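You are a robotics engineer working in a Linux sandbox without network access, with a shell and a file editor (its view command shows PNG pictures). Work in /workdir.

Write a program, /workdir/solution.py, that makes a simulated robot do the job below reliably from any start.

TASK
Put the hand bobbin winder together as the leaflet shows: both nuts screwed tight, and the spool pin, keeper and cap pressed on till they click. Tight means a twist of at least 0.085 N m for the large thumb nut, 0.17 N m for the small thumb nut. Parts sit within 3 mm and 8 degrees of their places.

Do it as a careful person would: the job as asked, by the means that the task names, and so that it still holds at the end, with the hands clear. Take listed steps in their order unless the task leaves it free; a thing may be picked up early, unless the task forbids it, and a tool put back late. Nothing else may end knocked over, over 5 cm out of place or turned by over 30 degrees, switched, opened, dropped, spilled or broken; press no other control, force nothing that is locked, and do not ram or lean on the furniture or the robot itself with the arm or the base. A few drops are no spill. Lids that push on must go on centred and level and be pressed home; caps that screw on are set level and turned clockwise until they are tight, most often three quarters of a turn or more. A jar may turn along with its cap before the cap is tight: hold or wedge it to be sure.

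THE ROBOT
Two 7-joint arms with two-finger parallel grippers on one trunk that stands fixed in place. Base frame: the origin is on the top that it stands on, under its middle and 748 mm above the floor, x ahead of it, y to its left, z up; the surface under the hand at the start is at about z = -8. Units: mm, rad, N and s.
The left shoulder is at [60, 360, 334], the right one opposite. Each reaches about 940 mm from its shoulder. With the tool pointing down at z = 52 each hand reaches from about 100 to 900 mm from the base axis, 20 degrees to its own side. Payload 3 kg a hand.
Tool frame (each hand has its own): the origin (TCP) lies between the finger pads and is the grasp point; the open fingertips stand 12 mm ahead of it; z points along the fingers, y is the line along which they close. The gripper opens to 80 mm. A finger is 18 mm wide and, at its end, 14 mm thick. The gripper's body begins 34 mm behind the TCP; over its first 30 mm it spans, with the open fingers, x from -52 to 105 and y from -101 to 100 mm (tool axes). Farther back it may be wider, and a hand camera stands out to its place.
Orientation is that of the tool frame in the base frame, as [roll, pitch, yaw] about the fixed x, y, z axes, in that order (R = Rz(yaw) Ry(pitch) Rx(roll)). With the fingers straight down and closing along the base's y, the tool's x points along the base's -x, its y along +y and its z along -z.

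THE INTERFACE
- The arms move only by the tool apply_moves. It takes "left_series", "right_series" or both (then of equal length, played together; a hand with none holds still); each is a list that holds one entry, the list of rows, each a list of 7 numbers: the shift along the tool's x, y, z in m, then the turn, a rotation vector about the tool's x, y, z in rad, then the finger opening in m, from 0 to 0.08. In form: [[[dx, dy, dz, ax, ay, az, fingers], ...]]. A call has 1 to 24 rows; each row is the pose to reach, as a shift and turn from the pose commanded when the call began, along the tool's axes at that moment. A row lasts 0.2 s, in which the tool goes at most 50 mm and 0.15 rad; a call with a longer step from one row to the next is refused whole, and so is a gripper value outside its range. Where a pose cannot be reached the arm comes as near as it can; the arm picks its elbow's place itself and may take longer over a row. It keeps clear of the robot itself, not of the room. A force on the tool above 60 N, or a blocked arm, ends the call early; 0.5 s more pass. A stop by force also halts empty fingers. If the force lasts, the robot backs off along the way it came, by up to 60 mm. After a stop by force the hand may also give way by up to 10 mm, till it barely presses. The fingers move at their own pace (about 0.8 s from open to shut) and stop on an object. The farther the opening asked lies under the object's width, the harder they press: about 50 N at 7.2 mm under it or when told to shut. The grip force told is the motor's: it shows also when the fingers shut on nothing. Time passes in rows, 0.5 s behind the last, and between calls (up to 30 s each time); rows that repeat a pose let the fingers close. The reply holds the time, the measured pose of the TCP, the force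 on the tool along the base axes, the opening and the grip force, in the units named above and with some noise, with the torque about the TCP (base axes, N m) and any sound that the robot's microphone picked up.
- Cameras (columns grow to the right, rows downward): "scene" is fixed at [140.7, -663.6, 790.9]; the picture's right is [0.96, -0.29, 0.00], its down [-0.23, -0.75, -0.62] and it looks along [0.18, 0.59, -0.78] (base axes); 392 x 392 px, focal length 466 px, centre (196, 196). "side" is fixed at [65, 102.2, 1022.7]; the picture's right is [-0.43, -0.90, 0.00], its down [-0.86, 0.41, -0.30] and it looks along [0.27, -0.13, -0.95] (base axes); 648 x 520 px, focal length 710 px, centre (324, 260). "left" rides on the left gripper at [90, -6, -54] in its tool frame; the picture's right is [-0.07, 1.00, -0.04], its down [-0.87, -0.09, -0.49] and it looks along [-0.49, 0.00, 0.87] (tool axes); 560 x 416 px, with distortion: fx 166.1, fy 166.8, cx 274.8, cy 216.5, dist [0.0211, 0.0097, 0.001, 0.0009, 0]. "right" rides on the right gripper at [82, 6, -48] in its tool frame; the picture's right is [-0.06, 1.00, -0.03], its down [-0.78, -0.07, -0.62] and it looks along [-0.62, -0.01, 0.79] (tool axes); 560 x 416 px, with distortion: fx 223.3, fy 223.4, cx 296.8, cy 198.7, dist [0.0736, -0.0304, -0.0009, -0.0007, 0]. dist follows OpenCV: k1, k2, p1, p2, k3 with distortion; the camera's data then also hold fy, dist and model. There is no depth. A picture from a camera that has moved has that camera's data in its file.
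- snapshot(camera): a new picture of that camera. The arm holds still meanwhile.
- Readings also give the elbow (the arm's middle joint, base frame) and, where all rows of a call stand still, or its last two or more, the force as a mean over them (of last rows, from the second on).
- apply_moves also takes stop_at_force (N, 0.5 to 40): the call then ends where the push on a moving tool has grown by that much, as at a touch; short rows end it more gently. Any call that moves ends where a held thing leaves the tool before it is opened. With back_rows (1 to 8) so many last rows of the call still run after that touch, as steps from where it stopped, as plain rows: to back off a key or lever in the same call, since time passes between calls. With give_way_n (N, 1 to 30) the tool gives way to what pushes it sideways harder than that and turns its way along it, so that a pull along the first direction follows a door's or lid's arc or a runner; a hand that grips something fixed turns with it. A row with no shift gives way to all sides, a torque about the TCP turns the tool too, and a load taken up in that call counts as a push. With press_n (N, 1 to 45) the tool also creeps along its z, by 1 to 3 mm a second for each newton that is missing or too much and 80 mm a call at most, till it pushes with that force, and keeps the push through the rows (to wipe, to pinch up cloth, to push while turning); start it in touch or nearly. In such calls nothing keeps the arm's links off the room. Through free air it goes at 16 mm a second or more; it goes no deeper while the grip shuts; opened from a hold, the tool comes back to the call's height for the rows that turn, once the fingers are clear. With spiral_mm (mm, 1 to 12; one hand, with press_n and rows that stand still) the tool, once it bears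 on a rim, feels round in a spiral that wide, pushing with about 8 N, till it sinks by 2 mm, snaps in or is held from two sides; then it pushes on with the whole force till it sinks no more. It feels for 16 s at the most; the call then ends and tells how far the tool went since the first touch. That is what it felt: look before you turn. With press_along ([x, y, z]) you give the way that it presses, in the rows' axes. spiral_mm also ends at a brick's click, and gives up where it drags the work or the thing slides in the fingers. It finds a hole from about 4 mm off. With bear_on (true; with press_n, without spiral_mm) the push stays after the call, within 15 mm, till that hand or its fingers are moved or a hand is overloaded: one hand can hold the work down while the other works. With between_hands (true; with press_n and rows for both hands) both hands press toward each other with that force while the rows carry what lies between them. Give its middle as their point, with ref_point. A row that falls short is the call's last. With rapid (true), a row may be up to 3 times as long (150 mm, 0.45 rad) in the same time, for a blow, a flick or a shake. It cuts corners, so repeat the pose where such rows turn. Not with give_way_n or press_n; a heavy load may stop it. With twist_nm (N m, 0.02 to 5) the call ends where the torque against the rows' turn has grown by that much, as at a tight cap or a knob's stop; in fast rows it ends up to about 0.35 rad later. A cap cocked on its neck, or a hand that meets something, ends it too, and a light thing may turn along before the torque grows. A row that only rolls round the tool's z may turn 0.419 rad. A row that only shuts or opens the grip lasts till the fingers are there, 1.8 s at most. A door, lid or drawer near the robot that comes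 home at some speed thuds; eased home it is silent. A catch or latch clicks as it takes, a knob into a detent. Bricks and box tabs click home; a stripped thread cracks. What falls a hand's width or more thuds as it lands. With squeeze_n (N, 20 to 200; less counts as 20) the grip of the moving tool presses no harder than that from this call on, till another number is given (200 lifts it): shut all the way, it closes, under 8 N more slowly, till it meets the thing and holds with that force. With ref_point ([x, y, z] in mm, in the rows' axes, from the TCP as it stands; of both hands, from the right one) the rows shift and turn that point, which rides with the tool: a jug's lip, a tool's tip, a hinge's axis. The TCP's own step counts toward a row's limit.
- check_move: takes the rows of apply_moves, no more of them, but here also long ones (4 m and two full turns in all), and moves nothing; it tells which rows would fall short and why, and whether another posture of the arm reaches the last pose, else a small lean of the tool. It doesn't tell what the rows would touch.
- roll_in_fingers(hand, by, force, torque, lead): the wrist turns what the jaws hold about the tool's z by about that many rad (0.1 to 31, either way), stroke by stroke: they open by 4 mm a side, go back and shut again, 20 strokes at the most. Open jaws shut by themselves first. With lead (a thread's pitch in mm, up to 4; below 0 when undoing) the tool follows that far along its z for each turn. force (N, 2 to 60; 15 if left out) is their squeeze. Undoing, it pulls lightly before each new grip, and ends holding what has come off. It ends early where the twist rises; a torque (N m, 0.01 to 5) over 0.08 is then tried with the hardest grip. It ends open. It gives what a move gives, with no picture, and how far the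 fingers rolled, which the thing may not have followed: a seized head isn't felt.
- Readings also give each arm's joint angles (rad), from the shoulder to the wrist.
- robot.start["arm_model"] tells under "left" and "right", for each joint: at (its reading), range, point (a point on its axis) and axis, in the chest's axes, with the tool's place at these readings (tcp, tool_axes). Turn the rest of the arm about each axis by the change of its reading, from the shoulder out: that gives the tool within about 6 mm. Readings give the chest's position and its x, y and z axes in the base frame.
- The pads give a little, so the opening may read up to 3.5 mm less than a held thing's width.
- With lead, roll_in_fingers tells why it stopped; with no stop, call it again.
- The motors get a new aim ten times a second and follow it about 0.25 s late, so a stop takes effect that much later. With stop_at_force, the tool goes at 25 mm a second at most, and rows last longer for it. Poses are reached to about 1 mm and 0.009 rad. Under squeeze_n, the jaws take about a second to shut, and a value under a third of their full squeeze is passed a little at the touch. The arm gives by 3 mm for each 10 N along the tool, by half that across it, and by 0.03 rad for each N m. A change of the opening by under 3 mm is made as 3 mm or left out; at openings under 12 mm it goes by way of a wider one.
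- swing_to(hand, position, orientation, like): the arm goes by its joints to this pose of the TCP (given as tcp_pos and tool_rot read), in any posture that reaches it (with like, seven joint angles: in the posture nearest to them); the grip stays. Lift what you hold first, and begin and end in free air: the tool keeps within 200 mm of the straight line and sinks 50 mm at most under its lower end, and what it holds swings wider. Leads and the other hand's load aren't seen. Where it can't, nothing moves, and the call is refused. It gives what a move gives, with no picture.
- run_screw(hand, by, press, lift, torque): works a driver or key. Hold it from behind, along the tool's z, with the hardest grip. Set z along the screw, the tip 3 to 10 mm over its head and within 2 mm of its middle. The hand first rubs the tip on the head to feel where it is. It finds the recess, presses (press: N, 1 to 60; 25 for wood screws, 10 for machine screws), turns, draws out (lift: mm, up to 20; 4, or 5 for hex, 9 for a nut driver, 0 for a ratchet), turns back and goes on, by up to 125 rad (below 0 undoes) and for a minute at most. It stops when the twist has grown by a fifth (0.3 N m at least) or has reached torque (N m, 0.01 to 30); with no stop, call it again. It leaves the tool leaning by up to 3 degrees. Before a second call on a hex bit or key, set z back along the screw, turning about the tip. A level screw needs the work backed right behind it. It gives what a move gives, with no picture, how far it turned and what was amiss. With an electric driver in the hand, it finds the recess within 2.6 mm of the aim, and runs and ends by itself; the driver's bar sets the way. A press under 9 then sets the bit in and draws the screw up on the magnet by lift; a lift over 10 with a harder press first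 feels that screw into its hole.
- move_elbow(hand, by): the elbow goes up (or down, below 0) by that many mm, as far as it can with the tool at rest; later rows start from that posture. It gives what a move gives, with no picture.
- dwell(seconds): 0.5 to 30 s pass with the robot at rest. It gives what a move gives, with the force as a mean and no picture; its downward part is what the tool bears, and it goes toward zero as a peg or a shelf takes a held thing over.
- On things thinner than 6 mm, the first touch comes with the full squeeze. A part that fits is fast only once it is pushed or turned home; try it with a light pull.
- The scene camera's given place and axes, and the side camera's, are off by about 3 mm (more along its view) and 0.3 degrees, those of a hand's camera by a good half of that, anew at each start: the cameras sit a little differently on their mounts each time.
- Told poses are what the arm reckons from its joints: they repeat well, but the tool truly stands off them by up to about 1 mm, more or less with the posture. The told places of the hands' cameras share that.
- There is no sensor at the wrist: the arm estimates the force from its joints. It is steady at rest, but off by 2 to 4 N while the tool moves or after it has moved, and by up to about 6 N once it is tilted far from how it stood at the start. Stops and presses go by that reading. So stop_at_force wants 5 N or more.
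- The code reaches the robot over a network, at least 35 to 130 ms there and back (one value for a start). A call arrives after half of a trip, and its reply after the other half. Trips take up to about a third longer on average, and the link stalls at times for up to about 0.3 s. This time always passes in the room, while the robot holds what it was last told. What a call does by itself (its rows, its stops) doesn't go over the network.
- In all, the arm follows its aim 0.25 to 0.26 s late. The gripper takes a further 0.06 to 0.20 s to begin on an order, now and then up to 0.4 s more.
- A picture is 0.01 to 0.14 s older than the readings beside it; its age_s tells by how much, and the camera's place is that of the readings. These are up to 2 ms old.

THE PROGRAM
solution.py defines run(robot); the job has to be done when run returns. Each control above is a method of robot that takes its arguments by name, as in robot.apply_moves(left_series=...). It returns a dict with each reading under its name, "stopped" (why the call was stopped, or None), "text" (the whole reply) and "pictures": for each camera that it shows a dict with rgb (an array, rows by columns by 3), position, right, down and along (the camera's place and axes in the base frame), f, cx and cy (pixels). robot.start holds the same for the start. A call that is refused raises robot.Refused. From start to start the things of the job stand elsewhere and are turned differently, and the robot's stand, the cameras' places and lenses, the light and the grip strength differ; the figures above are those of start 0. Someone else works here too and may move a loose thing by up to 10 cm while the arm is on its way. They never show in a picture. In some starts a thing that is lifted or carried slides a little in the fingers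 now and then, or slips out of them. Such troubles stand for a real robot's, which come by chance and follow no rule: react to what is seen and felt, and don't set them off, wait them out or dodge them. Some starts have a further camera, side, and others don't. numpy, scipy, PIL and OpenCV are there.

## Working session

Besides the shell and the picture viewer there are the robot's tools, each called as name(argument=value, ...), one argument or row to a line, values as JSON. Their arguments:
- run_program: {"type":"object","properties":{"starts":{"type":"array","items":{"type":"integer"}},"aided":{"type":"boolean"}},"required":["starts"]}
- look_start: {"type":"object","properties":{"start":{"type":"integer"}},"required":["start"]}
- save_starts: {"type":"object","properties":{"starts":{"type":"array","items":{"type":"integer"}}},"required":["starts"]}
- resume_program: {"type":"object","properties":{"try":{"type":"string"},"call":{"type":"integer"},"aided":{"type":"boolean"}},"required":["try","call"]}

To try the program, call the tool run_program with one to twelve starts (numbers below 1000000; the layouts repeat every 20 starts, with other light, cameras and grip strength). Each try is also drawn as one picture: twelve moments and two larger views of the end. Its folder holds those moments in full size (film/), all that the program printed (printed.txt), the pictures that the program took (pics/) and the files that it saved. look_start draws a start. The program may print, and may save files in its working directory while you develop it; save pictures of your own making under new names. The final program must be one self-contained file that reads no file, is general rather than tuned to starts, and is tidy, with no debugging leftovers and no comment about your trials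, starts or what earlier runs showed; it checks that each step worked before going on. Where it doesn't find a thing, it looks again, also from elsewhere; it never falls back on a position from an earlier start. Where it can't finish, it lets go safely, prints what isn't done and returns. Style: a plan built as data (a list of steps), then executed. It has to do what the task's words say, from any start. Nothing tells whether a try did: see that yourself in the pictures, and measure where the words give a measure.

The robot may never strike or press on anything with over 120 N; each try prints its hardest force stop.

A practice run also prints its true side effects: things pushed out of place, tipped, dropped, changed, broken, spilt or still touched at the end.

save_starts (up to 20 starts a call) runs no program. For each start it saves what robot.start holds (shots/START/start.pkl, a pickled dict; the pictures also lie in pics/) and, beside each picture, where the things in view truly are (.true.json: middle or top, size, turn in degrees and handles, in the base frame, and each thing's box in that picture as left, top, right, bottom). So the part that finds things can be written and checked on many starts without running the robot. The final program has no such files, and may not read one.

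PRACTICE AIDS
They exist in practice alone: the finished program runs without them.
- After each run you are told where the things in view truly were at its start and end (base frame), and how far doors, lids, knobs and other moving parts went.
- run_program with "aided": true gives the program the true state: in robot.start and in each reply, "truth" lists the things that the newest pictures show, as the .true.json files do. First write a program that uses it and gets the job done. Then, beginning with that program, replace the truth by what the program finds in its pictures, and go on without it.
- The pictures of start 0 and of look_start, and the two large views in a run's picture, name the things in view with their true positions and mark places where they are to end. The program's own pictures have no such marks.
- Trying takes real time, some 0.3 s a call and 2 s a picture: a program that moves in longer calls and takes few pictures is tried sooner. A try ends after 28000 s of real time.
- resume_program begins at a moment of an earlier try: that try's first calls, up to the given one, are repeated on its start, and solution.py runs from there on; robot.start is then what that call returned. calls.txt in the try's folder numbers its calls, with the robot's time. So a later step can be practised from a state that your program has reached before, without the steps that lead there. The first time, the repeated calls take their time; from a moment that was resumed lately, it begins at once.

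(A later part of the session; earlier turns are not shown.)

```bash
cd /workdir && cat src/a_kit.py src/b_vision.py
```

```text
"""Puts the hand bobbin winder together. Units: mm, rad, N, s."""
import re
from contextlib import suppress
from dataclasses import dataclass, replace
from itertools import islice, product

import cv2
import numpy as np
from scipy.optimize import least_squares
from scipy.spatial.transform import Rotation

# --------------------------------------------------------------------------- the kit
# Shapes are stacks of upright cylinders (radius, bottom, top) at nominal size; one of no
# height is a ring drawn on a face, such as the mouth of a bore. The scale is measured.

PROFILES = {
    "crank wheel": [(54.6, 1, 11.8), (13, 11.8, 30), (4.2, 30, 30), (50.9, 11.8, 11.8)],
    "large thumb nut": [(14.65, 2.5, 14), (4.2, 14, 14)],
    "drive spindle": [(3, 0, 15.3), (13, 15.3, 24.6), (9, 24.6, 45.7), (3, 45.7, 66)],
    "long-arm bobbin": [(12.4, 0.2, 1.2), (11.6, 1.2, 10.2), (12.4, 10.2, 11.2), (4.1, 11.2, 11.2)],
    "bobbin keeper": [(8, 0.8, 14.3)],
    "tension disc": [(17, 1, 4.9), (4.2, 4.9, 4.9)],
    "tension spring": [(7.2, 1.5, 15.6)],
    "small thumb nut": [(12.55, 4, 14), (3.2, 14, 14)],
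    "spool pin": [(3.9, 0, 13), (18.7, 13, 22.7), (3, 22.7, 98.5)],
    "large spool": [(20, 0.5, 62), (3.9, 62, 62)],
    "spool cap": [(16, 1.5, 3), (8.9, 3, 17), (3.1, 17, 17)],
    "holder": [(11, 0.5, 18.5), (4, 18.5, 18.5)],
}
HEIGHT = {name: max(top for _, _, top in rows) for name, rows in PROFILES.items()}
RADIUS = {name: max(r for r, _, _ in rows) for name, rows in PROFILES.items()}
SHAFTS = ("drive spindle", "spool pin")
# How far the axis of a part that can lie on its side then dips toward its top.
DIP = {"spool pin": 0.205, "drive spindle": 0.19, "large spool": 0.0, "bobbin keeper": 0.0,
       "tension spring": 0.0, "spool cap": 0.47}

# Tints are (log red/green, log blue/green, log brightness), as mean and spread, once the
# camera is balanced on the base plate. A face is the radius and height of what shows from above.
PLATE_COLOUR = (170, 165, 140)
BOARD_SPREAD = 0.1, 0.12, 0.45
PAPER_TINT = (-0.02, -0.03, 5.2), (0.06, 0.06, 0.45)
LOOKS = {
    "crank wheel": ((51, 12), (0.85, -0.1, 4.4), (0.3, 0.45, 0.5)),
    "long-arm bobbin": ((12, 11), (-0.63, 0.49, 4.6), (0.3, 0.2, 0.5)),
    "spool cap": ((16, 6), (-0.85, 0.02, 4.4), (0.3, 0.2, 0.5)),
    "bobbin keeper": ((8, 14), (0.59, -0.9, 4.65), (0.2, 0.7, 0.5)),
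    "small thumb nut": ((12.5, 14), (0.21, -1.1, 4.5), (0.13, 0.45, 0.5)),
    "large spool": ((20, 62), (0.0, -0.08, 5.4), (0.07, 0.08, 0.4)),
    "tension disc": ((17, 5), (-0.02, -0.03, 5.05), (0.07, 0.07, 0.45)),
    "large thumb nut": ((14.5, 14), (-0.03, 0.0, 4.15), (0.08, 0.08, 0.4)),
    "spool pin": ((18, 22), (-0.03, -0.01, 4.1), (0.1, 0.1, 1.2)),
    "drive spindle": ((10, 42), (-0.02, -0.02, 4.5), (0.08, 0.08, 0.7)),
    "tension spring": ((7.5, 13), (-0.05, -0.02, 4.4), (0.1, 0.1, 0.9)),
    "holder": ((11, 18), (0.18, -0.35, 5.0), (0.1, 0.2, 0.4)),
}

# The base, in its own frame: x along it toward the wheel, z up from the board.
PLATE_HALF, PLATE_CORNER, PLATE_TOP = (119.7, 65.8), 14.5, 21.0
POSTS = {
    "axle": ((50.0, 4.1), [(11.85, PLATE_TOP, 34.6), (3.9, 34.6, 77.0)]),
    "bush": ((-12.15, -24.95), [(8.65, PLATE_TOP, 35.6), (3.85, 35.6, 35.6)]),
    "stud": ((-80.0, -33.85), [(8.85, PLATE_TOP, 34.6), (2.9, 34.6, 72.7)]),
    "socket": ((-85.0, 34.05), [(10.75, PLATE_TOP, 34.8), (3.95, 34.8, 34.8)]),
}
CRANK_ARM, CRANK_RADIUS, CRANK_TOP = 43.0, 6.5, 37.0
BOARD_THICKNESS, PEG_HEIGHT = 10.0, 12.0
LEAFLET_HALF, LEAFLET_HEIGHT, LEAFLET_LEAN = 210.0, 268.0, 0.48

UP = np.array([0.0, 0.0, 1.0])


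class Trouble(Exception):
    """A step did not go as it should."""


def unit(v):
    return v / np.maximum(np.linalg.norm(v, axis=-1, keepdims=True), 1e-9)


def turn(vector):
    return Rotation.from_rotvec(vector).as_matrix()


def wrap(angle):
    return (angle + np.pi) % (2 * np.pi) - np.pi


def lattice(*axes):
    return np.stack(np.meshgrid(*axes, indexing="ij"), -1).reshape(-1, len(axes))


def stack(profile, x=0.0, y=0.0, z=0.0):
    """Rows (x, y, radius, bottom, top) of a profile that stands at x, y, z."""
    return np.array([(x, y, r, z + low, z + high) for r, low, high in profile], float)


def outer_radius(name, low, high):
    """A part's largest radius between two heights."""
    return max(r for r, bottom, top in PROFILES[name] if bottom < high and top > low)


@dataclass(eq=False)
class Body:
    """A shape at a pose: its foot's place, its axes and its scale."""
    name: str
    pos: np.ndarray
    rot: np.ndarray
    scale: float
    rows: np.ndarray = None

    def __post_init__(self):
        self.pos = np.array(self.pos, float)
        if self.rows is None:
            self.rows = stack(PROFILES[self.name])

    def world(self, points):
        return self.scale * np.asarray(points, float) @ self.rot.T + self.pos

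    def local(self, points):
        return (np.asarray(points, float) - self.pos) @ self.rot / self.scale

    def flat(self, places):
        """Places on the work top in the frame of an upright body."""
        return (places[..., :2] - self.pos[:2]) @ self.rot[:2, :2] / self.scale

    def at(self, height):
        return self.world([0, 0, height])

    @property
    def axis(self):
        return self.rot[:, 2]

    @property
    def middle(self):
        return self.at(HEIGHT[self.name] / 2)

    @property
    def top(self):
        return self.at(HEIGHT[self.name])

    @property
    def lying(self):
        return self.lean > 0.8

    @property
    def lean(self):
        return np.arccos(np.clip(self.axis[2], -1, 1))

    def moved(self, pos, rot):
        """The body, given in a frame at that pose, in the frame's parent."""
        return replace(self, pos=pos + rot @ self.pos, rot=rot @ self.rot)

    def seen_from(self, pos, rot):
        return self.moved(-pos @ rot, rot.T)



# --------------------------------------------------------------------------- pictures

def hand_boxes(opening):
    """Boxes (low corner, high corner) round the palm and the fingers, in the tool frame."""
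    boxes = [([-33, -102, -110], [33, 102, -34])]
    for half, inner, outer, back, front in ((9, 0, 15, -6, 12), (10.5, 3, 22, -20, -6), (11.5, 8, 29, -34, -20)):
        for side in (1, -1):
            low, high = sorted((side * (opening / 2 + inner), side * (opening / 2 + outer)))
            boxes.append(([-half, low, back], [half, high, front]))
    return np.array(boxes, float)


class View:
    """A hand camera's picture, with the camera's and the hand's pose."""

    def __init__(self, picture, tcp, tool, opening, mount_error, gain=1.0, load=None):
        self.rgb = picture["rgb"]
        self.image = (self.rgb * gain).astype(np.float32)
        self.focal = np.array([picture["f"], picture.get("fy", picture["f"])])
        self.centre = np.array([picture["cx"], picture["cy"]])
        self.dist = np.array(picture.get("dist", np.zeros(5)), float)
        self.tcp, self.tool, self.opening, self.load = tcp, tool, opening, load
        u, _, vt = np.linalg.svd(np.array([picture[k] for k in ("right", "down", "along")]).T)
        self.told = np.array(picture["position"], float), u @ vt
        self.correct(mount_error)

    def correct(self, mount_error):
        """The error is a shift in the tool frame and a turn in hundredths of a radian."""
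        self.pos = self.told[0] + self.tool @ mount_error[:3]
        self.axes = self.told[1] @ turn(mount_error[3:] / 100)

    def project(self, points):
        d = (points - self.pos) @ self.axes
        depth = np.maximum(d[..., 2], 1e-3)
        x, y = d[..., 0] / depth, d[..., 1] / depth
        k1, k2, p1, p2, k3 = self.dist
        r2 = np.minimum(x * x + y * y, 3.5)
        k = 1 + r2 * (k1 + r2 * (k2 + r2 * k3))
        bent = [x * k + 2 * p1 * x * y + p2 * (r2 + 2 * x * x),
                y * k + 2 * p2 * x * y + p1 * (r2 + 2 * y * y)]
        return np.clip(np.stack(bent, -1) * self.focal + self.centre, -1e4, 1e4)

    def sample(self, pixels, image=None, how=cv2.INTER_LINEAR):
        pixels = pixels.astype(np.float32)
        return cv2.remap(self.image if image is None else image, pixels[..., 0], pixels[..., 1],
                         how, borderMode=cv2.BORDER_REPLICATE)

    def sees(self, points):
        """Which points lie in the picture and are not hidden by the hand."""
        pixels = self.project(points)
        size = np.array(self.rgb.shape[1::-1])
        seen = ((pixels > 3) & (pixels < size - 4)).all(-1)
        seen &= unit(points - self.pos) @ self.axes[:, 2] > 0.48
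        eye = (self.pos - self.tcp) @ self.tool
        rays = (points - self.pos) @ self.tool + 1e-9
        for low, high in hand_boxes(self.opening):
            a, b = (low - 1.3 - eye) / rays, (high + 1.3 - eye) / rays
            enter, leave = np.minimum(a, b).max(-1), np.maximum(a, b).min(-1)
            seen &= ~((enter < leave) & (enter < 1) & (leave > 0))
        return seen


def hidden(eye, points, rows):
    """Which points the cylinders hide from the eye; all in the cylinders' frame."""
    ray = eye - points + 1e-9
    covered = np.zeros(len(points), bool)
    a = (ray[:, :2] ** 2).sum(1)
    for x, y, r, low, high in rows[rows[:, 4] > rows[:, 3]]:
        off = points[:, :2] - (x, y)
        b = (off * ray[:, :2]).sum(1)
        root = np.sqrt(np.maximum(b * b - a * ((off ** 2).sum(1) - (r - 0.15) ** 2), 0))
        u, w = (low + 0.05 - points[:, 2]) / ray[:, 2], (high - 0.05 - points[:, 2]) / ray[:, 2]
        enter = np.maximum((-b - root) / a, np.minimum(u, w))
        leave = np.minimum((-b + root) / a, np.maximum(u, w))
        covered |= (enter < leave) & (leave > 0) & (enter < 1)
    return covered


def plate_rim(step=4.0):
    """Points and tangents round the top of the base plate."""
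    half = np.array(PLATE_HALF)
    points, tangents = [], []
    for quarter in range(4):
        out = np.round([np.cos(quarter * np.pi / 2), np.sin(quarter * np.pi / 2)])
        along = np.array([-out[1], out[0]])
        reach = abs(along @ half) - PLATE_CORNER
        for t in np.arange(-reach, reach, step):
            points.append([*(out * half + t * along), PLATE_TOP])
            tangents.append([*along, 0])
        for angle in (quarter + np.linspace(0.1, 0.9, 5)) * np.pi / 2:
            out = np.array([np.cos(angle), np.sin(angle)])
            points.append([*(np.sign(out) * (half - PLATE_CORNER) + PLATE_CORNER * out), PLATE_TOP])
            tangents.append([-out[1], out[0], 0])
    return np.array(points), np.array(tangents)


PLATE_RIM = plate_rim()


def outline(body, view, others=()):
    """Points and tangents, in the body's frame, of those of its edges that the view shows."""
    eye = body.local(view.pos)
    points, tangents = ([PLATE_RIM[0]], [PLATE_RIM[1]]) if body.name == "base" else ([], [])
    for x, y, r, low, high in body.rows:
        distance = np.linalg.norm(eye - (x, y, high))
        step = 2.5 * distance / view.focal[0]
        angle = np.linspace(0, 2 * np.pi, int(np.clip(2 * np.pi * r / step, 8, 90)), endpoint=False)
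        for z in {low, high}:
            points.append(np.c_[x + r * np.cos(angle), y + r * np.sin(angle), np.full_like(angle, z)])
            tangents.append(np.c_[-np.sin(angle), np.cos(angle), np.zeros_like(angle)])
        aside = np.hypot(eye[0] - x, eye[1] - y)
        count = int((high - low) / step * aside / distance)
        if aside > r and count:
            z = low + (np.arange(count) + 0.5) / count * (high - low)
            for side in (1, -1):
                a = np.arctan2(eye[1] - y, eye[0] - x) + side * np.arccos(r / aside)
                points.append(np.c_[np.tile([x + r * np.cos(a), y + r * np.sin(a)], (count, 1)), z])
                tangents.append(np.tile(UP, (count, 1)))
    points, tangents = np.vstack(points), np.vstack(tangents)
    placed = body.world(points)
    seen = view.sees(placed) & ~hidden(eye, points, body.rows)
    for other in [*others, view.load] if view.load and view.load.name != body.name else others:
        seen &= ~hidden(other.local(view.pos), other.local(placed), other.rows)
    return points[seen], tangents[seen]


def edge_normals(body, view, points, tangents):
    pixels = view.project(body.world(points))
    along = unit(view.project(body.world(points + 0.2 * tangents)) - pixels)
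    return pixels, np.c_[-along[:, 1], along[:, 0]]


def find_edges(view, pixels, normals, reach):
    """For each pixel, how far along its normal the picture has an edge, and how clear it is."""
    steps = np.arange(-reach - 1.5, reach + 1.51, 0.5)
    line = pixels[:, None] + steps[None, :, None] * normals[:, None]
    along = (normals[:, ::-1] * (1, -1))[:, None]
    colour = sum(view.sample(line + k * along, how=cv2.INTER_CUBIC) for k in (-1, 0, 1)) / 3
    slope = np.linalg.norm(colour[:, 2:] - colour[:, :-2], axis=-1)
    slope /= colour.mean((1, 2))[:, None] + 40
    before, here, after, steps = slope[:, :-2], slope[:, 1:-1], slope[:, 2:], steps[2:-2]
    merit = ((here >= before) & (here > after)) * np.sqrt(here) * np.exp(-0.72 * (steps / reach) ** 2)
    best = np.arange(len(pixels)), merit.argmax(1)
    bend = np.minimum(before[best] - 2 * here[best] + after[best], -1e-9)
    offset = steps[best[1]] + np.clip(0.25 * (before[best] - after[best]) / bend, -0.25, 0.25)
    return offset, np.clip((here[best] - 0.025) / 0.09, 0, 1) * (merit[best] > 0)


def shifted(body, change):
    """The body after a shift, a turn about its middle (rad / 100) and a growth (percent)."""
    middle = np.array([0, 0, (body.rows[:, 3].min() + body.rows[:, 4].max()) / 2])
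    rot = turn(change[3:6] / 100) @ body.rot
    pos = body.world(middle) + change[:3] - body.scale * rot @ middle
    return replace(body, pos=pos, rot=rot, scale=body.scale * (1 + change[6] / 100))


def fit(body, views, shift, lean=(0, 0, 0), growth=0, reaches=(4, 2.5, 1.5), others=(), mount=None):
    """Moves the body till its outline lies on the pictures' edges.

    shift (mm), lean (rad) and growth (percent) tell how far it may be off. A camera's mount
    error, if given, is refined in place. Returns the body and the share of its outline found.
    """
    spread = np.r_[shift, 100 * np.array(lean), growth, [3, 3, 3, 0.4, 0.4, 0.4]]
    spread[7:] *= mount is not None
    free = spread > 0
    change = np.r_[np.zeros(7), np.zeros(6) if mount is None else mount]

    def adopt(values):
        change[free] = values
        if mount is not None:
            mount[:] = change[7:]
            for view in views:
                view.correct(mount)
        return shifted(body, change)

    def misfit(values):
        moved = adopt(values)
        gaps = np.concatenate([((view.project(moved.world(points)) - found) * normals).sum(1) * clear
                               for view, points, found, normals, clear in matches])
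        softened = np.sign(gaps) * softness * np.sqrt(np.log1p((gaps / softness) ** 2))
        return np.r_[softened, 0.7 * values / spread[free]]

    moved = adopt(change[free])
    for reach in reaches:
        matches, softness = [], reach / 4
        for view in views:
            points, tangents = outline(moved, view, others)
            if len(points):
                pixels, normals = edge_normals(moved, view, points, tangents)
                offset, clear = find_edges(view, pixels, normals, reach)
                matches.append((view, points, pixels + offset[:, None] * normals, normals, clear))
        if not matches:
            return moved, 0.0
        moved = adopt(least_squares(misfit, change[free], method="lm", diff_step=None,
                                    max_nfev=6 * (free.sum() + 1)).x)
    found = [clear * (abs(((view.project(moved.world(points)) - found) * normals).sum(1)) < 0.8)
             for view, points, found, normals, clear in matches]
    return moved, float(np.concatenate(found).mean())
```

```bash
cd /workdir && cat src/c_search.py src/d_scene.py
```

```text
# --------------------------------------------------------------------------- searching

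def likeness(tints, mean, spread):
    return np.exp(-0.5 * (((tints - mean) / spread) ** 2).sum(-1)).astype(np.float32)


def tint(rgb):
    red, green, blue = np.moveaxis(np.log(rgb + 8), -1, 0)
    return np.stack([red - green, blue - green, (red + green + blue) / 3], -1)


def colouring(body, views):
    """How much of a body has its own colour in the views."""
    x, y, r, low, high = body.rows[body.rows[:, 2].argmax()]
    points = lattice(*[np.linspace(-r, r, 7)] * 2, np.linspace(low, high, 4))
    points = body.world(points[np.hypot(*points.T[:2]) < r])
    colours = np.vstack([view.sample(view.project(points)[None])[0][view.sees(points)] for view in views])
    return likeness(tint(colours), *LOOKS[body.name][1:]).sum() / max(len(colours), 1)


class Chart:
    """Several views merged into a map of the work top, as seen from straight above."""
    PITCH = 2.0

    def __init__(self, views, low=(130, -620), high=(700, 620)):
        self.views = views
        self.grid = np.stack(np.meshgrid(*map(np.arange, low, high, [self.PITCH] * 2), indexing="ij"), -1)
        coarse = np.pad(self.grid[2::4, 2::4], ((0, 0), (0, 0), (0, 1)), constant_values=15)
        seen = sum(view.sees(coarse) for view in views).astype(np.uint8)
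        seen = cv2.erode(cv2.dilate(seen, None, iterations=2), None, iterations=4)
        self.covered = cv2.resize(seen, self.grid.shape[1::-1]) >= 2

    def tints(self, height):
        """The map on which things at that height are sharp. Steep views count the most."""
        points = np.dstack([self.grid, np.broadcast_to(height, self.grid.shape[:2])])
        coarse = points[2::4, 2::4]
        total, weights = 0.0, 1e-9
        for view in self.views:
            weight = cv2.erode(view.sees(coarse) * unit(view.pos - coarse)[..., 2] ** 8, None)
            weight = cv2.resize(weight, points.shape[1::-1])[..., None]
            total, weights = total + weight * tint(view.sample(view.project(points))), weights + weight
        return total / weights

    def matches(self, values, shape, headings=(0.0,), count=1, allowed=True):
        """Where a flat shape stands out best on a map: a list of (contrast, place, heading).

        shape(u, v) tells which points lie inside, with u along its heading.
        """
        x, y = np.mgrid[-120:121, -120:121] * self.PITCH
        contrasts = []
        for heading in headings:
            cos, sin = np.cos(heading), np.sin(heading)
            inside = shape(x * cos + y * sin, y * cos - x * sin).astype(np.float32)
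            around = cv2.dilate(inside, cv2.getStructuringElement(cv2.MORPH_ELLIPSE, (9, 9))) - inside
            cut = np.argwhere(around + around[::-1, ::-1]).min()
            kernel = (inside / inside.sum() - around / around.sum())[cut:-cut, cut:-cut]
            contrasts.append(cv2.filter2D(values.astype(np.float32), -1, kernel))
        best, which = np.max(contrasts, 0), np.argmax(contrasts, 0)
        peaks = np.argwhere((best >= cv2.dilate(best, np.ones((13, 13)))) & allowed)
        peaks = peaks[np.argsort(-best[tuple(peaks.T)])[:count]]
        return [(best[i, j], self.grid[i, j], headings[which[i, j]]) for i, j in peaks]


def find_base(views):
    """The base, as the bright plate whose rim and posts fit best; None if it isn't in view."""
    chart = Chart(views, (130, -400), (620, 400))
    brightness = chart.tints(PLATE_TOP)[..., 2]
    brightness[brightness < 1] = np.median(brightness[brightness >= 1])
    rows = np.vstack([stack(profile, *place) for place, profile in POSTS.values()])
    spots = chart.matches(brightness, lambda u, v: (abs(u) < PLATE_HALF[0]) & (abs(v) < PLATE_HALF[1]),
                          np.arange(0, np.pi, 0.07), count=2)
    fits = [fit(Body("base", [*place, 0], turn([0, 0, heading + flip]), 0.97, rows), views,
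                (8, 8, 12), (0, 0, 0.1), 4, (10, 6, 4, 2.5, 1.5))
            for _, place, heading in spots for flip in (0, np.pi)]
    base, share = max(fits, key=lambda result: result[1])
    return base if share > 0.5 else None


# --------------------------------------------------------------------------- the work place

def skin(body, spacing=5.0):
    """Points on the tops and sides of a body's cylinders."""
    points = []
    for x, y, r, low, high in body.rows[body.rows[:, 4] > body.rows[:, 3]]:
        rings = [(r, z) for z in np.arange(high, low, -2 * spacing)]
        for radius, z in rings + [(inner, high) for inner in np.arange(r - 2 * spacing, 0, -2 * spacing)]:
            angle = np.linspace(0, 2 * np.pi, int(2 * np.pi * radius / spacing) + 4, endpoint=False)
            points.append(np.c_[x + radius * np.cos(angle), y + radius * np.sin(angle), np.full_like(angle, z)])
    return body.world(np.vstack(points))


def crank(angles):
    """Rows for the wheel's handle at these angles."""
    return np.array([(CRANK_ARM * np.cos(a), CRANK_ARM * np.sin(a), CRANK_RADIUS, 12, CRANK_TOP) for a in angles])


class Scene:
    """What is known of the board, the leaflet, the base and the things round it."""
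    ROBOT = Body("robot", np.zeros(3), np.eye(3), 1.0,
                 np.array([(60, 360, 108, 0, 330), (60, -360, 108, 0, 330), (0, 0, 90, 0, 330)], float))

    def __init__(self, base, views):
        self.base, self.level, self.scale = base, base.pos[2], base.scale
        self.loose, self.fixtures, self.mounted, self.shunned = [], [], [], []
        chart = Chart(views)
        tints = chart.tints(self.level)
        ring = abs((abs(base.flat(chart.grid)) - PLATE_HALF).max(-1) - 28) < 12
        green = likeness(cv2.blur(tints, (3, 3)), np.median(tints[ring], 0), BOARD_SPREAD) > 0.15
        green = cv2.morphologyEx(green.astype(np.uint8), cv2.MORPH_OPEN, np.ones((5, 5)))
        rims = cv2.findContours(green, cv2.RETR_EXTERNAL, cv2.CHAIN_APPROX_NONE)[0]
        if not rims:
            raise Trouble("the board was not found")
        rim = max(rims, key=cv2.contourArea)[:, 0]
        middle, size, degrees = cv2.minAreaRect(chart.grid[rim[:, 1], rim[:, 0]].astype(np.float32))
        self.board = Body("board", [*middle, self.level], turn([0, 0, np.radians(degrees)]), 1.0, ())
        self.board_half = np.array(size) / 2 + 4.5
        self.leaflet = self.find_leaflet(chart)

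    def find_leaflet(self, chart):
        """A frame at the middle of the leaflet's lower edge, with y away from the robot."""
        table = self.level - BOARD_THICKNESS
        paper = cv2.morphologyEx(likeness(chart.tints(table + 5), *PAPER_TINT), cv2.MORPH_CLOSE, np.ones((5, 5)))
        beyond = ~self.on_board(chart.grid) & self.on_board(chart.grid - (220, 0))
        strips = chart.matches(paper, lambda u, v: (abs(u) < LEAFLET_HALF) & (abs(v) < 12),
                               np.arange(-0.3, 0.31, 0.02) - np.pi / 2, 3, beyond)
        _, place, heading = min((strip for strip in strips if strip[0] >= 0.75 * strips[0][0]),
                                key=lambda strip: np.linalg.norm(strip[1] - self.board.pos[:2]))
        rot = turn([0, 0, heading])
        return Body("leaflet", [*place, table] - 12 * rot[:, 1], rot, 1.0, ())

    def on_board(self, places):
        return (abs(self.board.flat(places)) < self.board_half).all(-1)

    def ground(self, places):
        """The height of the table, the board or the base plate at these places."""
        on_plate = (abs(self.base.flat(places)) < PLATE_HALF).all(-1)
        return self.level + self.scale * np.where(on_plate, PLATE_TOP, -BOARD_THICKNESS * ~self.on_board(places))

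    def levels(self, place):
        """The heights that a thing may stand at: near an edge there are two."""
        return set(self.ground(place[:2] + lattice((-7, 7), (-7, 7))))

    def posts(self, without=None):
        return [replace(self.base, name=name, pos=self.base.world([*place, 0]), rows=stack(profile))
                for name, (place, profile) in POSTS.items() if name != without]

    def seat(self, step):
        """The step's part as it sits when it is home."""
        return Body(step.part, self.base.world([*POSTS[step.post][0], step.seat]), np.eye(3), self.scale)

    def assembly(self, without=None):
        return [self.seat(step) for step in self.mounted if step is not without]

    def vacant(self, places, others):
        """Which places are not taken by the robot, the leaflet, the posts or the other things."""
        behind = self.leaflet.flat(places)
        free = (abs(behind[..., 0]) > LEAFLET_HALF + 0.25 * behind[..., 1]) | (behind[..., 1] < 0)
        for x, y, r, _, _ in self.ROBOT.rows:
            free &= (abs(places - (x, y)) > r + 15).any(-1)
        for other in others + self.posts() + self.assembly():
            for _, _, r, low, high in other.rows[~other.rows[:, :2].any(1)]:
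                for z in np.arange(low, high, 8) if other.lying else [low]:
                    free &= np.linalg.norm(places - other.at(z)[:2], axis=-1) > r + 6
        return free

    def guesses(self, name, chart, allowed, lying):
        """Poses at which the map shows the thing's colour and shape, each with its contrast."""
        (radius, face), *look = LOOKS[name]
        scale, ground, half = self.scale, self.ground(chart.grid), HEIGHT[name] / 2
        if not lying:
            for stand in (0, PEG_HEIGHT) if name == "tension disc" else (0,):
                values = likeness(chart.tints(ground + (stand + face) * scale), *look)
                for contrast, place, _ in chart.matches(values, lambda u, v: np.hypot(u, v) < radius * scale,
                                                        count=3, allowed=allowed):
                    for level in self.levels(place):
                        yield contrast, Body(name, [*place, level + stand * scale], np.eye(3), scale)
            return

        def side(u, v):
            return np.any([(abs(v) < r * scale) & (abs(u / scale + half - (low + high) / 2) < (high - low) / 2)
                           for r, low, high in PROFILES[name]], 0)

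        dip = DIP[name]
        rise = scale * max(r * np.cos(dip) + (high - half) * np.sin(dip) for r, _, high in PROFILES[name])
        values = likeness(chart.tints(ground + rise), *look)
        for contrast, place, heading in chart.matches(values, side, np.arange(0, 2 * np.pi, 0.13), 3, allowed):
            for flip in (0, np.pi):
                rot = turn([0, 0, heading + flip]) @ turn([0, np.pi / 2 + dip, 0])
                middle = np.array([*place, self.ground(place) + rise])
                yield contrast, Body(name, middle - half * scale * rot[:, 2], rot, scale)

    def measure(self, body, views, others):
        """Fits a loose thing to the nearest views that show it."""
        views = sorted((view for view in views if view.sees(np.array([body.middle, body.top])).any()),
                       key=lambda view: np.linalg.norm(view.pos - body.middle))[:4]
        others = others + self.assembly()
        if body.lean > 0.05:
            return fit(body, views, (3, 3, 5), (0.1, 0.1, 0.1), reaches=(7, 5, 3, 2, 1.5), others=others)
        reaches = (9, 6, 4, 2.5, 1.5) if RADIUS[body.name] > 19 else (4, 2.5, 1.5)
        return fit(body, views, (3, 3, 4 if body.name in SHAFTS else 0.6), reaches=reaches, others=others)

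    def measure_closely(self, body, views, others):
        """Fits a thing from several guesses round its place; a flat one also as leaning on something."""
        def best(guesses):
            return max((self.measure(guess, views, others) for guess in guesses),
                       key=lambda result: result[1] * (0.1 + colouring(result[0], views)))

        if body.lying:
            return self.measure(body, views, others)
        found, share = best([body] + [replace(body, pos=[*body.pos[:2] + offset, level])
                                      for offset in lattice((-2.5, 2.5), (-2.5, 2.5))
                                      for level in self.levels(body.pos) | {body.pos[2]}])
        if share < 0.6 and HEIGHT[body.name] < RADIUS[body.name] + 2:
            leaning = best(shifted(body, np.array([0, 0, 0.25 * RADIUS[body.name], 25 * np.cos(a), 25 * np.sin(a), 0, 0]))
                           for a in np.arange(0, 6, np.pi / 3))
            if leaning[1] > max(share + 0.15, 0.55):
                return leaning
        return found, share

    def find(self, name, chart, others):
        """The thing of that name which the chart shows apart from the others, or None."""
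        allowed = self.vacant(chart.grid, others) & chart.covered
        best, merit = None, 0.14
        for lying in (False, True) if name in DIP else (False,):
            for contrast, guess in self.guesses(name, chart, allowed, lying):
                contrast *= 1.0 if lying == (name == "spool pin") else 0.75
                if contrast > merit:
                    body, share = self.measure(guess, chart.views, others)
                    if share > 0.45 and contrast * share > merit and self.vacant(body.middle[:2], others):
                        best, merit = body, contrast * share
        if best and name == "crank wheel":
            handles = crank(np.arange(0, 2 * np.pi, 0.07))
            cells = np.round((best.world(handles[:, [0, 1, 4]])[:, :2] - chart.grid[0, 0]) / chart.PITCH)
            cells = np.clip(cells.astype(int), 0, np.array(allowed.shape) - 1)
            red = cv2.blur(chart.tints(best.at(CRANK_TOP - 20)[2]) @ (1, 0, 1), (4, 4))
            best.rows = np.vstack([best.rows, handles[red[tuple(cells.T)].argmin()]])
        return best

    def take_stock(self, views, names):
        """Finds these things in views of the whole work top; those still at their places are kept."""
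        chart, names = Chart(views), sorted(names, key=list(LOOKS).index)
        self.loose = [body for body in self.loose if self.measure(body, views, [])[1] > 0.5]
        for name in names:
            missing = names.count(name) > sum(body.name == name for body in self.loose)
            body = missing and self.find(name, chart, self.loose)
            if body:
                self.loose.append(body)

    def note_fixtures(self):
        """The empty holders and the pegs under the discs belong to the board."""
        self.fixtures = [Body("holder", [*body.pos[:2], self.level], np.eye(3), self.scale) for body in self.loose
                         if body.name == "holder" or body.name == "tension disc" and body.pos[2] > self.level + 5]
        self.loose = [body for body in self.loose if body.name != "holder"]

    def follow(self, body, views, reach):
        """Finds a known thing again near its last place. Returns it, or None if it is gone."""
        others = [other for other in self.loose if other is not body]
        found, share = self.measure_closely(body, views, others)
        if share < 0.55 or body.name == "crank wheel":
            reach += max(RADIUS[body.name], HEIGHT[body.name] / 2)
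            chart = Chart(views, body.middle[:2] - reach, body.middle[:2] + reach)
            found = self.find(body.name, chart, others) or (found if share > 0.55 else None)
        self.loose = others + [found] * bool(found)
        return found

    def follow_neighbours(self, part, views):
        """Updates the things round a part; one that the views don't show stays where it was."""
        for body in list(self.loose):
            near = body is not part and np.linalg.norm(body.middle - part.middle) < 170
            if near and sum(view.sees(body.middle) for view in views) > 1:
                if self.measure(body, views, [part])[1] < 0.3 and not self.follow(body, views, 110):
                    self.loose.append(body)

    def obstacles(self, without=None, post=None):
        """Points on all that a hand could hit, but for one loose thing or what is on one post."""
        bodies = [body for body in self.loose if body is not without]
        bodies += self.fixtures + self.posts(without=post)
        for step in self.mounted:
            if step.post != post:
                bodies.append(self.seat(step))
                if step.part == "crank wheel":
                    bodies.append(replace(bodies[-1], rows=crank(np.arange(0, 2 * np.pi, 0.26))))
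        plate = lattice(*[np.linspace(-half, half, int(half / 5)) for half in PLATE_HALF], [PLATE_TOP])
        sheet = lattice(np.linspace(-LEAFLET_HALF, LEAFLET_HALF, 29), np.arange(0, 200, 14.0),
                        np.linspace(0, LEAFLET_HEIGHT, 21))
        sheet = sheet[(sheet[:, 1] == 0) | (abs(sheet[:, 0]) == LEAFLET_HALF)]
        sheet[:, 1] += sheet[:, 2] * np.tan(LEAFLET_LEAN)
        return np.vstack([*map(skin, bodies), skin(self.ROBOT, 15), self.base.world(plate),
                          self.leaflet.world(sheet[sheet[:, 1] < 200])])
```

```bash
cd /workdir && cat src/e_hand.py src/f_plan.py
```

```text
# --------------------------------------------------------------------------- the arms

FINGERS_DOWN = np.diag([-1.0, 1.0, -1.0])
WIDE_OPEN = 80.0
PLAY = 9.0  # the open fingers stand so much wider than a part
HARDEST_PRESS = 45.0  # the most that press_n takes; more comes from the arm's own spring
ARM_GIVE, ARM_SPLAY = 0.44, 0.11  # mm that the tool gives upward and outward for each newton it presses
# The gripper's back, the camera and the wrist, as boxes in the tool frame.
HAND_FITTINGS = np.array([([-52, -45, -110], [-33, 45, -34]), ([33, -38, -110], [114, 38, -32]),
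                          ([-58, -58, -270], [58, 58, -110])], float)


def tool_axes(attitude):
    """An attitude is (yaw, tilt, roll). At yaw 0 the camera is on the robot's side; a tilt swings
    the fingers away from the camera, a roll swings them sideways."""
    yaw, tilt, roll = attitude
    return Rotation.from_euler("ZXY", [yaw, roll, -tilt]).as_matrix() @ FINGERS_DOWN


def clearance(points, pos, rot, boxes):
    """The least distance from the points to boxes that ride with the tool, up to 40 mm."""
    local = (points - pos) @ rot
    local = local[((local > boxes[:, 0].min(0) - 40) & (local < boxes[:, 1].max(0) + 40)).all(1), None]
    outside = np.maximum(np.maximum(boxes[:, 0] - local, local - boxes[:, 1]), 0)
    return np.sqrt((outside ** 2).sum(-1).min(initial=1600))


class ArmModel:
    """The arm's kinematics, to choose postures and to tell what it reaches."""
    MARGIN = np.array([0.15, 0.1, 0.15, 0.06, 0.15, 0.12, 0.12])

    def __init__(self, start, side):
        model = start["arm_model"][side]
        origin, axes = np.array(start["chest position"]), np.array(start["chest axes"])
        self.sign = 1 if side == "left" else -1
        self.points, self.axes = np.array(model["point"]) @ axes + origin, np.array(model["axis"]) @ axes
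        self.tcp, self.tool = np.array(model["tcp"]) @ axes + origin, (np.array(model["tool_axes"]) @ axes).T
        self.rest, self.shoulder = np.array(model["at"]), self.points[0, :2]
        self.low, self.high = np.array(model["range"]).T + [self.MARGIN, -self.MARGIN]
        self.low[3] = 0.95

    def bearing(self, pos):
        return np.arctan2(pos[1] - self.shoulder[1], pos[0] - self.shoulder[0])

    def easy_yaw(self, pos):
        """The yaw at which the last joint stands in the middle of its range."""
        return self.bearing(pos) + self.sign * (self.low[6] + self.high[6]) / 2

    def forward(self, joints):
        """The tool's place and axes, and the Jacobian."""
        rot, shift, points, axes = np.eye(3), np.zeros(3), [], []
        for point, axis, step in zip(self.points, self.axes, turn(self.axes * (joints - self.rest)[:, None])):
            points.append(rot @ point + shift)
            axes.append(rot @ axis)
            shift, rot = shift + rot @ (point - step @ point), rot @ step
        pos = rot @ self.tcp + shift
        return pos, rot @ self.tool, np.c_[np.cross(axes, pos - np.array(points)) / 400, axes].T

    def posture(self, pos, attitude):
        """Joint angles, with the elbow up, that reach a pose; None if there are none."""
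        bearing = self.bearing(pos)
        joints = np.array([-self.sign * bearing, 0.3, 0, 2.2, 0, 0.65, self.sign * (attitude[0] - bearing)])
        goal = tool_axes(attitude)
        for _ in range(20):
            here, rot, jacobian = self.forward(joints)
            error = np.r_[(pos - here) / 400, Rotation.from_matrix(goal @ rot.T).as_rotvec()]
            if np.linalg.norm(error) < 2e-3:
                return joints if (joints > self.low).all() and (joints < self.high).all() else None
            jacobian[:, 2] = 0
            step = jacobian.T @ np.linalg.solve(jacobian @ jacobian.T + 1e-3 * np.eye(6), error)
            joints += step * min(1, 0.6 / abs(step).max())
        return None

    def reaches(self, pos, attitude):
        return self.posture(pos, attitude) is not None


class Hand:
    """One arm with its gripper and camera. It keeps track of the commanded pose, its aim."""

    def __init__(self, robot, side):
        self.robot, self.side = robot, side
        self.arm = ArmModel(robot.start, side)
        self.mount_error, self.gain = np.zeros(6), np.ones(3)
        self.held, self.held_width = None, 0.0
        self.clicked = False
        self.note(robot.start)
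        self.opening = min(self.width, WIDE_OPEN)
        self.attitude = np.array([self.arm.bearing(self.pos) + self.arm.sign * self.joints[6], 0, 0])
        self.resync()

    def note(self, reply):
        self.time = reply["time"]
        self.pos = np.array(reply[self.side + "_tcp_pos"], float)
        self.rot = Rotation.from_euler("xyz", reply[self.side + "_tool_rot"]).as_matrix()
        self.width = reply[self.side + "_grip_width"]
        self.joints = np.array(reply[self.side + "_joint angles"])
        self.clicked |= bool(re.search("heard:.*(snap|click)", reply["text"]))
        return reply

    def resync(self):
        """Takes the measured pose for the aim, after a call that chose its own way."""
        self.aim, self.aim_rot = self.pos.copy(), self.rot.copy()
        yaw, roll, tilt = Rotation.from_matrix(self.rot @ FINGERS_DOWN).as_euler("ZXY")
        near = self.arm.bearing(self.pos) + self.arm.sign * self.joints[6]
        self.attitude = np.array([near + wrap(yaw - near), -tilt, roll])

    @property
    def load(self):
        """The held part, in the base frame."""
        return self.held.moved(self.pos, self.rot)

    def boxes(self, opening=None):
        """Boxes round the hand at that opening, or else as it is now and with its load."""
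        if opening is not None:
            return np.vstack([hand_boxes(opening), HAND_FITTINGS])
        if self.held is None:
            return self.boxes(self.opening)
        points = np.vstack([skin(self.held), self.held.pos])
        return np.vstack([self.boxes(self.width), [(points.min(0), points.max(0))]])

    def play(self, poses, **options):
        """Goes through poses (place, axes), one a row."""
        while poses:
            part, poses = poses[:24], poses[24:]
            rows = [[*((pos - self.aim) @ self.aim_rot / 1000),
                     *Rotation.from_matrix(self.aim_rot.T @ rot).as_rotvec(), self.opening / 1000]
                    for pos, rot in part]
            series = {self.side + "_series": [np.array(rows).tolist()]}
            reply = self.note(self.robot.apply_moves(**series, **options))
            self.aim, self.aim_rot = part[-1]
            if reply["stopped"] or np.linalg.norm(self.aim - self.pos) > 20:
                self.resync()
                break
        if self.held and (self.width < self.held_width / 2 or "left the tool" in (reply["stopped"] or "")):
            self.check_hold()
        return reply

    def check_hold(self):
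        """After a slip, the fingers either have the part by a thinner piece above, or have lost it."""
        held, self.held = self.held, None
        self.grip(0)
        tips = held.local([0, 0, 12])[2]
        for r, low, high in PROFILES[held.name]:
            if high > max(low, tips) and -3.5 < self.width - 2 * r * held.scale < 1.5 and self.width > 2:
                self.held, self.held_width = replace(held, pos=held.at(min(tips - low, 0))), self.width
                return
        self.grip(self.held_width + PLAY)
        raise Trouble("it slipped out of the fingers")

    def line(self, start, end, step=35.0):
        """Poses (place, attitude) from one to another, a row apart, that keep off the shoulder."""
        (a, a_turn), (b, b_turn) = start, end
        count = int(np.ceil(max(np.linalg.norm(b - a) / step, np.linalg.norm(b_turn - a_turn) / 0.11, 1)))
        nearest = min(330, *(np.linalg.norm(p[:2] - self.arm.shoulder) for p in (a, b)))
        for t in np.linspace(0, 1, count + 1)[1:]:
            pos = a + t * (b - a)
            out = pos[:2] - self.arm.shoulder
            pos[:2] += unit(out) * max(nearest - np.linalg.norm(out), 0)
            yield pos, a_turn + t * (b_turn - a_turn)

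    def move(self, pos, attitude=None, step=35.0, rest=0, **options):
        """Goes to a pose by step mm a row and stays there for rest rows."""
        goal = np.array(pos, float), self.attitude if attitude is None else np.array(attitude, float)
        poses = [(p, tool_axes(a)) for p, a in self.line((self.aim, self.attitude), goal, step)]
        self.attitude = goal[1]
        reply = self.play(poses + poses[-1:] * rest, **options)
        return self.move(*goal, step, rest, **options) if "left the tool" in (reply["stopped"] or "") else reply

    def settle(self, place, point=np.zeros(3), tolerance=0.25):
        """Brings a point of the tool to a place; tells whether the way was free.

        The joints stick, so each try comes in afresh.
        """
        goal, back = place - tool_axes(self.attitude) @ point, UP if self.attitude[1] < 0.7 else -self.rot[:, 2]
        for gain in (1, 0.6, 0.6, 0.5, 0.5, 0.4, 0.4):
            poses = [(goal + back * height, tool_axes(self.attitude)) for height in (6, 6, 4, 2, 0, 0)]
            if self.play(poses, stop_at_force=14)["stopped"]:
                return False
            error = place - self.pos - self.rot @ point
            if np.linalg.norm(error * (1, 1, 0.4)) < tolerance:
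                break
            goal = goal + gain * np.clip(error, -4, 4)
        return True

    def descend(self, pos):
        """Brings the open fingers down round a part."""
        if self.move(pos + 6 * UP, step=5, stop_at_force=12)["stopped"] or not self.settle(pos, tolerance=0.45):
            raise Trouble("the hand met something on its way down")

    def swing(self, like):
        """Changes to the posture nearest to those joint angles. The tool strays on the way."""
        if like is not None and abs(like - self.joints).max() > 0.35:
            with suppress(self.robot.Refused):
                self.note(self.robot.swing_to(
                    hand=self.side, position=self.aim.tolist(), like=like.tolist(),
                    orientation=Rotation.from_matrix(tool_axes(self.attitude)).as_euler("xyz").tolist()))
                self.resync()

    def grip(self, opening, **options):
        self.opening = float(np.clip(opening, 0, WIDE_OPEN))
        return self.play([(self.aim, self.aim_rot)] * 3, **options)

    def let_go(self, opening):
        self.held = None
        self.grip(opening)

    def press(self, forces, depth=np.inf):
        """Pushes straight down with one force after the other, till it clicks or has sunk so deep, and eases off."""
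        place, start = self.pos.copy(), self.aim.copy()
        outward = np.r_[unit(place[:2] - self.arm.shoulder), 0]
        for force, growth in zip(forces, np.diff([0, *forces])):
            aim = self.aim + 0.5 * (place - self.pos) * (1, 1, 0) - ARM_SPLAY * growth * outward
            if force <= HARDEST_PRESS:
                reply = self.play([(aim, self.aim_rot)] * 6, press_n=force, press_along=(-self.aim_rot[2]).tolist())
            else:
                reply = self.play([(aim - ARM_GIVE * growth * UP, self.aim_rot)] * 6)
            if self.clicked or reply["stopped"] or place[2] - self.pos[2] > depth:
                break
        self.aim[2] = self.pos[2] - ARM_GIVE * reply[self.side + "_ft_force"][2]
        self.move([*start[:2], self.pos[2]], step=3, rest=1)
        self.resync()

    def feel_for_hole(self):
        self.play([(self.aim, self.aim_rot)] * 6, press_n=8, press_along=(-self.aim_rot[2]).tolist(), spiral_mm=4)
        self.resync()

    def twist(self, angle, torque, opening):
        """Turns a nut with the hardest grip till it bears the torque or the pads slide, and lets go."""
        self.grip(0, squeeze_n=200)
        self.play([(self.aim, self.aim_rot @ turn([0, 0, angle * row / 24])) for row in range(1, 25)], twist_nm=torque)
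        self.grip(opening)
        self.resync()

    def roll(self, angle, squeeze, torque, lead):
        """Turns what lies between the fingers. Tells whether the twist rose to the torque."""
        reply = self.note(self.robot.roll_in_fingers(hand=self.side, by=angle, force=squeeze, torque=torque, lead=lead))
        self.opening = self.width
        self.resync()
        return "rose to the torque" in reply["text"]

    def look(self):
        picture = self.robot.snapshot(camera=self.side)["pictures"][self.side]
        return View(picture, self.pos, self.rot, self.width, self.mount_error, self.gain, self.held and self.load)


# --------------------------------------------------------------------------- choosing grips

TILTS = (0.0, -0.15, -0.3, -0.45, -0.6, 0.15)
ROLLS = (0.0, 0.12, -0.12, 0.24, -0.24, 0.34, -0.34)
PAD = np.array([0.0, 0.0, 3.0])  # the point between the pads that a part's axis goes through
HOVER = 135.0                    # height of the TCP over the board when it travels


@dataclass
class Stance:
    """A pose for a hand, and how awkward it is."""
    cost: float
    hand: Hand
    pos: np.ndarray
    attitude: np.ndarray
    opening: float


def corners(boxes):
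    return np.vstack([lattice(*box.T) for box in boxes])


def grip_width(step, scale, along=None):
    """How wide the part is where it is held: from above, or from the side so far along it."""
    height = step.grip if along is None else along - 9
    return 2 * scale * outer_radius(step.part, height, height + 18)


def upright_tcp(tip, attitude):
    """Where the TCP is when it holds an upright part with the fingers' lowest edge level with tip."""
    tilt = attitude[1]
    return tip + UP * 9 * (np.cos(tilt) + abs(np.sin(tilt))) - tool_axes(attitude) @ PAD


def upright_tilt(held):
    """The tilt at which a held part stands upright."""
    return np.arctan2(-held.axis[0], -held.axis[2])


def yaws_round(hand, place):
    return hand.arm.easy_yaw(place) + np.arange(-2.6, 2.61, 0.2)


def stances(scene, hand, poses, opening, obstacles):
    """Those of the poses (place, attitude) that are clear and in reach from above, the best first."""
    boxes = hand.boxes(opening)
    tips, others = corners(boxes[1:3] + [[-2, -2, 0], [2, 2, 0]]), corners(np.delete(boxes, (1, 2), 0))
    rated = []
    for pos, attitude in poses:
        rot = tool_axes(attitude)
        points = np.vstack([pos + tips @ rot.T - 1.3 * UP, pos + others @ rot.T - 4 * UP])
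        rise = max((scene.ground(points) - points[:, 2]).max(), 0)
        pos = pos - rise * rot[:, 2] / abs(rot[2, 2])
        gap = clearance(obstacles, pos, rot, boxes) if rise < 9 else 0
        if gap > 1:
            cost = (8 / min(gap, 12) + 2 * abs(attitude[1]) ** 0.5 + 6 * abs(attitude[2]) + (rise / 5) ** 2
                    + 0.08 * (attitude[0] - hand.arm.easy_yaw(pos)) ** 2
                    + max(np.linalg.norm(pos[:2] - hand.arm.shoulder) - 560, 0) / 200
                    + sum(bad.cost for bad in scene.shunned if bad.hand is hand
                          and np.linalg.norm((bad.pos - pos)[:2]) < 90 and abs(bad.attitude[0] - attitude[0]) < 0.7))
            rated.append(Stance(cost, hand, pos, np.array(attitude), opening))
    for stance in sorted(rated, key=lambda stance: stance.cost):
        over = np.array([*stance.pos[:2], max(scene.level + HOVER + 15, stance.pos[2] + 90)])
        if hand.arm.reaches(over, stance.attitude) and hand.arm.reaches(stance.pos, stance.attitude):
            yield stance


def seat_stance(scene, hand, step, tilt):
    """The best pose in which to hold the part at its seat, or None."""
    tip = scene.seat(step).at(step.grip)
    attitudes = [(yaw, tilt, 0.0) for yaw in yaws_round(hand, tip)]
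    return next(stances(scene, hand, [(upright_tcp(tip, attitude), attitude) for attitude in attitudes],
                        grip_width(step, scene.scale) + PLAY, scene.obstacles(post=step.post)), None)


def pick_poses(hand, part, step, tilt, along):
    """Poses in which the fingers close across a part's axis, from its top or so far along its side."""
    x, y, z = part.axis
    easy = hand.arm.easy_yaw(part.pos)
    if along is not None:
        attitudes = [(easy + wrap(np.arctan2(way * y, way * x) + way * np.tan(roll) * z - easy), tilt, roll)
                     for way in (1, -1) for roll in ROLLS]
        return [(part.at(along) - tool_axes(attitude) @ PAD, attitude) for attitude in attitudes]
    attitudes = [(yaw, tilt, 0.0) for yaw in yaws_round(hand, part.pos)]
    if part.lean > 0.08:
        attitudes = [(easy + wrap(np.arctan2(way * y, way * x) + skew - easy), tilt - way * part.lean, 0.0)
                     for way in (1, -1) for skew in (0, 0.25, -0.25)]
    return [(upright_tcp(part.at(step.grip), attitude), attitude) for attitude in attitudes]


def handover_stances(scene, giver, taker, held, opening, step):
    """Poses in which a part held from the side is taken by its top, or None if there are none."""
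    obstacles, way = scene.obstacles(), np.sign(upright_tilt(held))
    shell = np.vstack([lattice(*[np.linspace(low, high, int((high - low) / 12) + 2) for low, high in box.T])
                       for box in giver.boxes(opening)])

    def works(stance):
        rot = tool_axes(stance.attitude)
        return (clearance(obstacles, stance.pos, rot, stance.hand.boxes(stance.opening)) > 10
                and all(stance.hand.arm.reaches(stance.pos - back * rot[:, 2], stance.attitude) for back in (0, 90)))

    for lean, slant in ((0.85, 0.0), (0.65, 0.0), (0.75, 0.2), (0.65, 0.4)):
        for x, y in ((400, 230), (400, 150), (400, -200), (420, 0)):
            give = Stance(8 * slant, giver, np.array([x, scene.base.pos[1] + giver.arm.sign * y, scene.level + 170]),
                          np.array([-way * giver.arm.sign * np.pi / 2, upright_tilt(held) - way * lean, 0]), opening)
            part = held.moved(give.pos, tool_axes(give.attitude))
            attitude = np.array([giver.arm.sign * np.pi / 2, lean + slant, 0])
            take = Stance(give.cost, taker, part.at(step.grip) + 9 * part.axis - tool_axes(attitude) @ PAD,
                          attitude, grip_width(step, scene.scale) + PLAY + 4)
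            gap = clearance(give.pos + shell @ tool_axes(give.attitude).T, take.pos, tool_axes(attitude),
                            taker.boxes(take.opening))
            if gap > 4 and works(give) and works(take):
                return give, take
    return None


def pick_stance(scene, hands, part, step, only=None):
    """The best way to take a loose part such that it can also be brought to its seat."""
    around = scene.obstacles(without=part)
    best = None
    for tilt, along, (hand, other) in product(TILTS, step.side_grips if part.lying else [None], (hands, hands[::-1])):
        if only not in (None, hand) or best and best.cost < 1.4 + 2 * abs(tilt) ** 0.5:
            continue
        width = grip_width(step, scene.scale, along)
        rows = part.rows[len(PROFILES[part.name]):] if along is None else part.rows[part.rows[:, 2] > width]
        obstacles = np.vstack([around, skin(replace(part, rows=rows))]) if len(rows) else around
        options = stances(scene, hand, pick_poses(hand, part, step, tilt, along), width + PLAY, obstacles)
        for stance in islice(options, 3 if part.lying else 1):
            if part.lying:
                held = part.seen_from(stance.pos, tool_axes(stance.attitude))
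                then = (handover_stances(scene, hand, other, held, stance.opening, step) or [None])[0]
            else:
                then = seat_stance(scene, hand, step, tilt)
            if then and (best is None or stance.cost + then.cost < best.cost):
                best = replace(stance, cost=stance.cost + then.cost)
    return best
```

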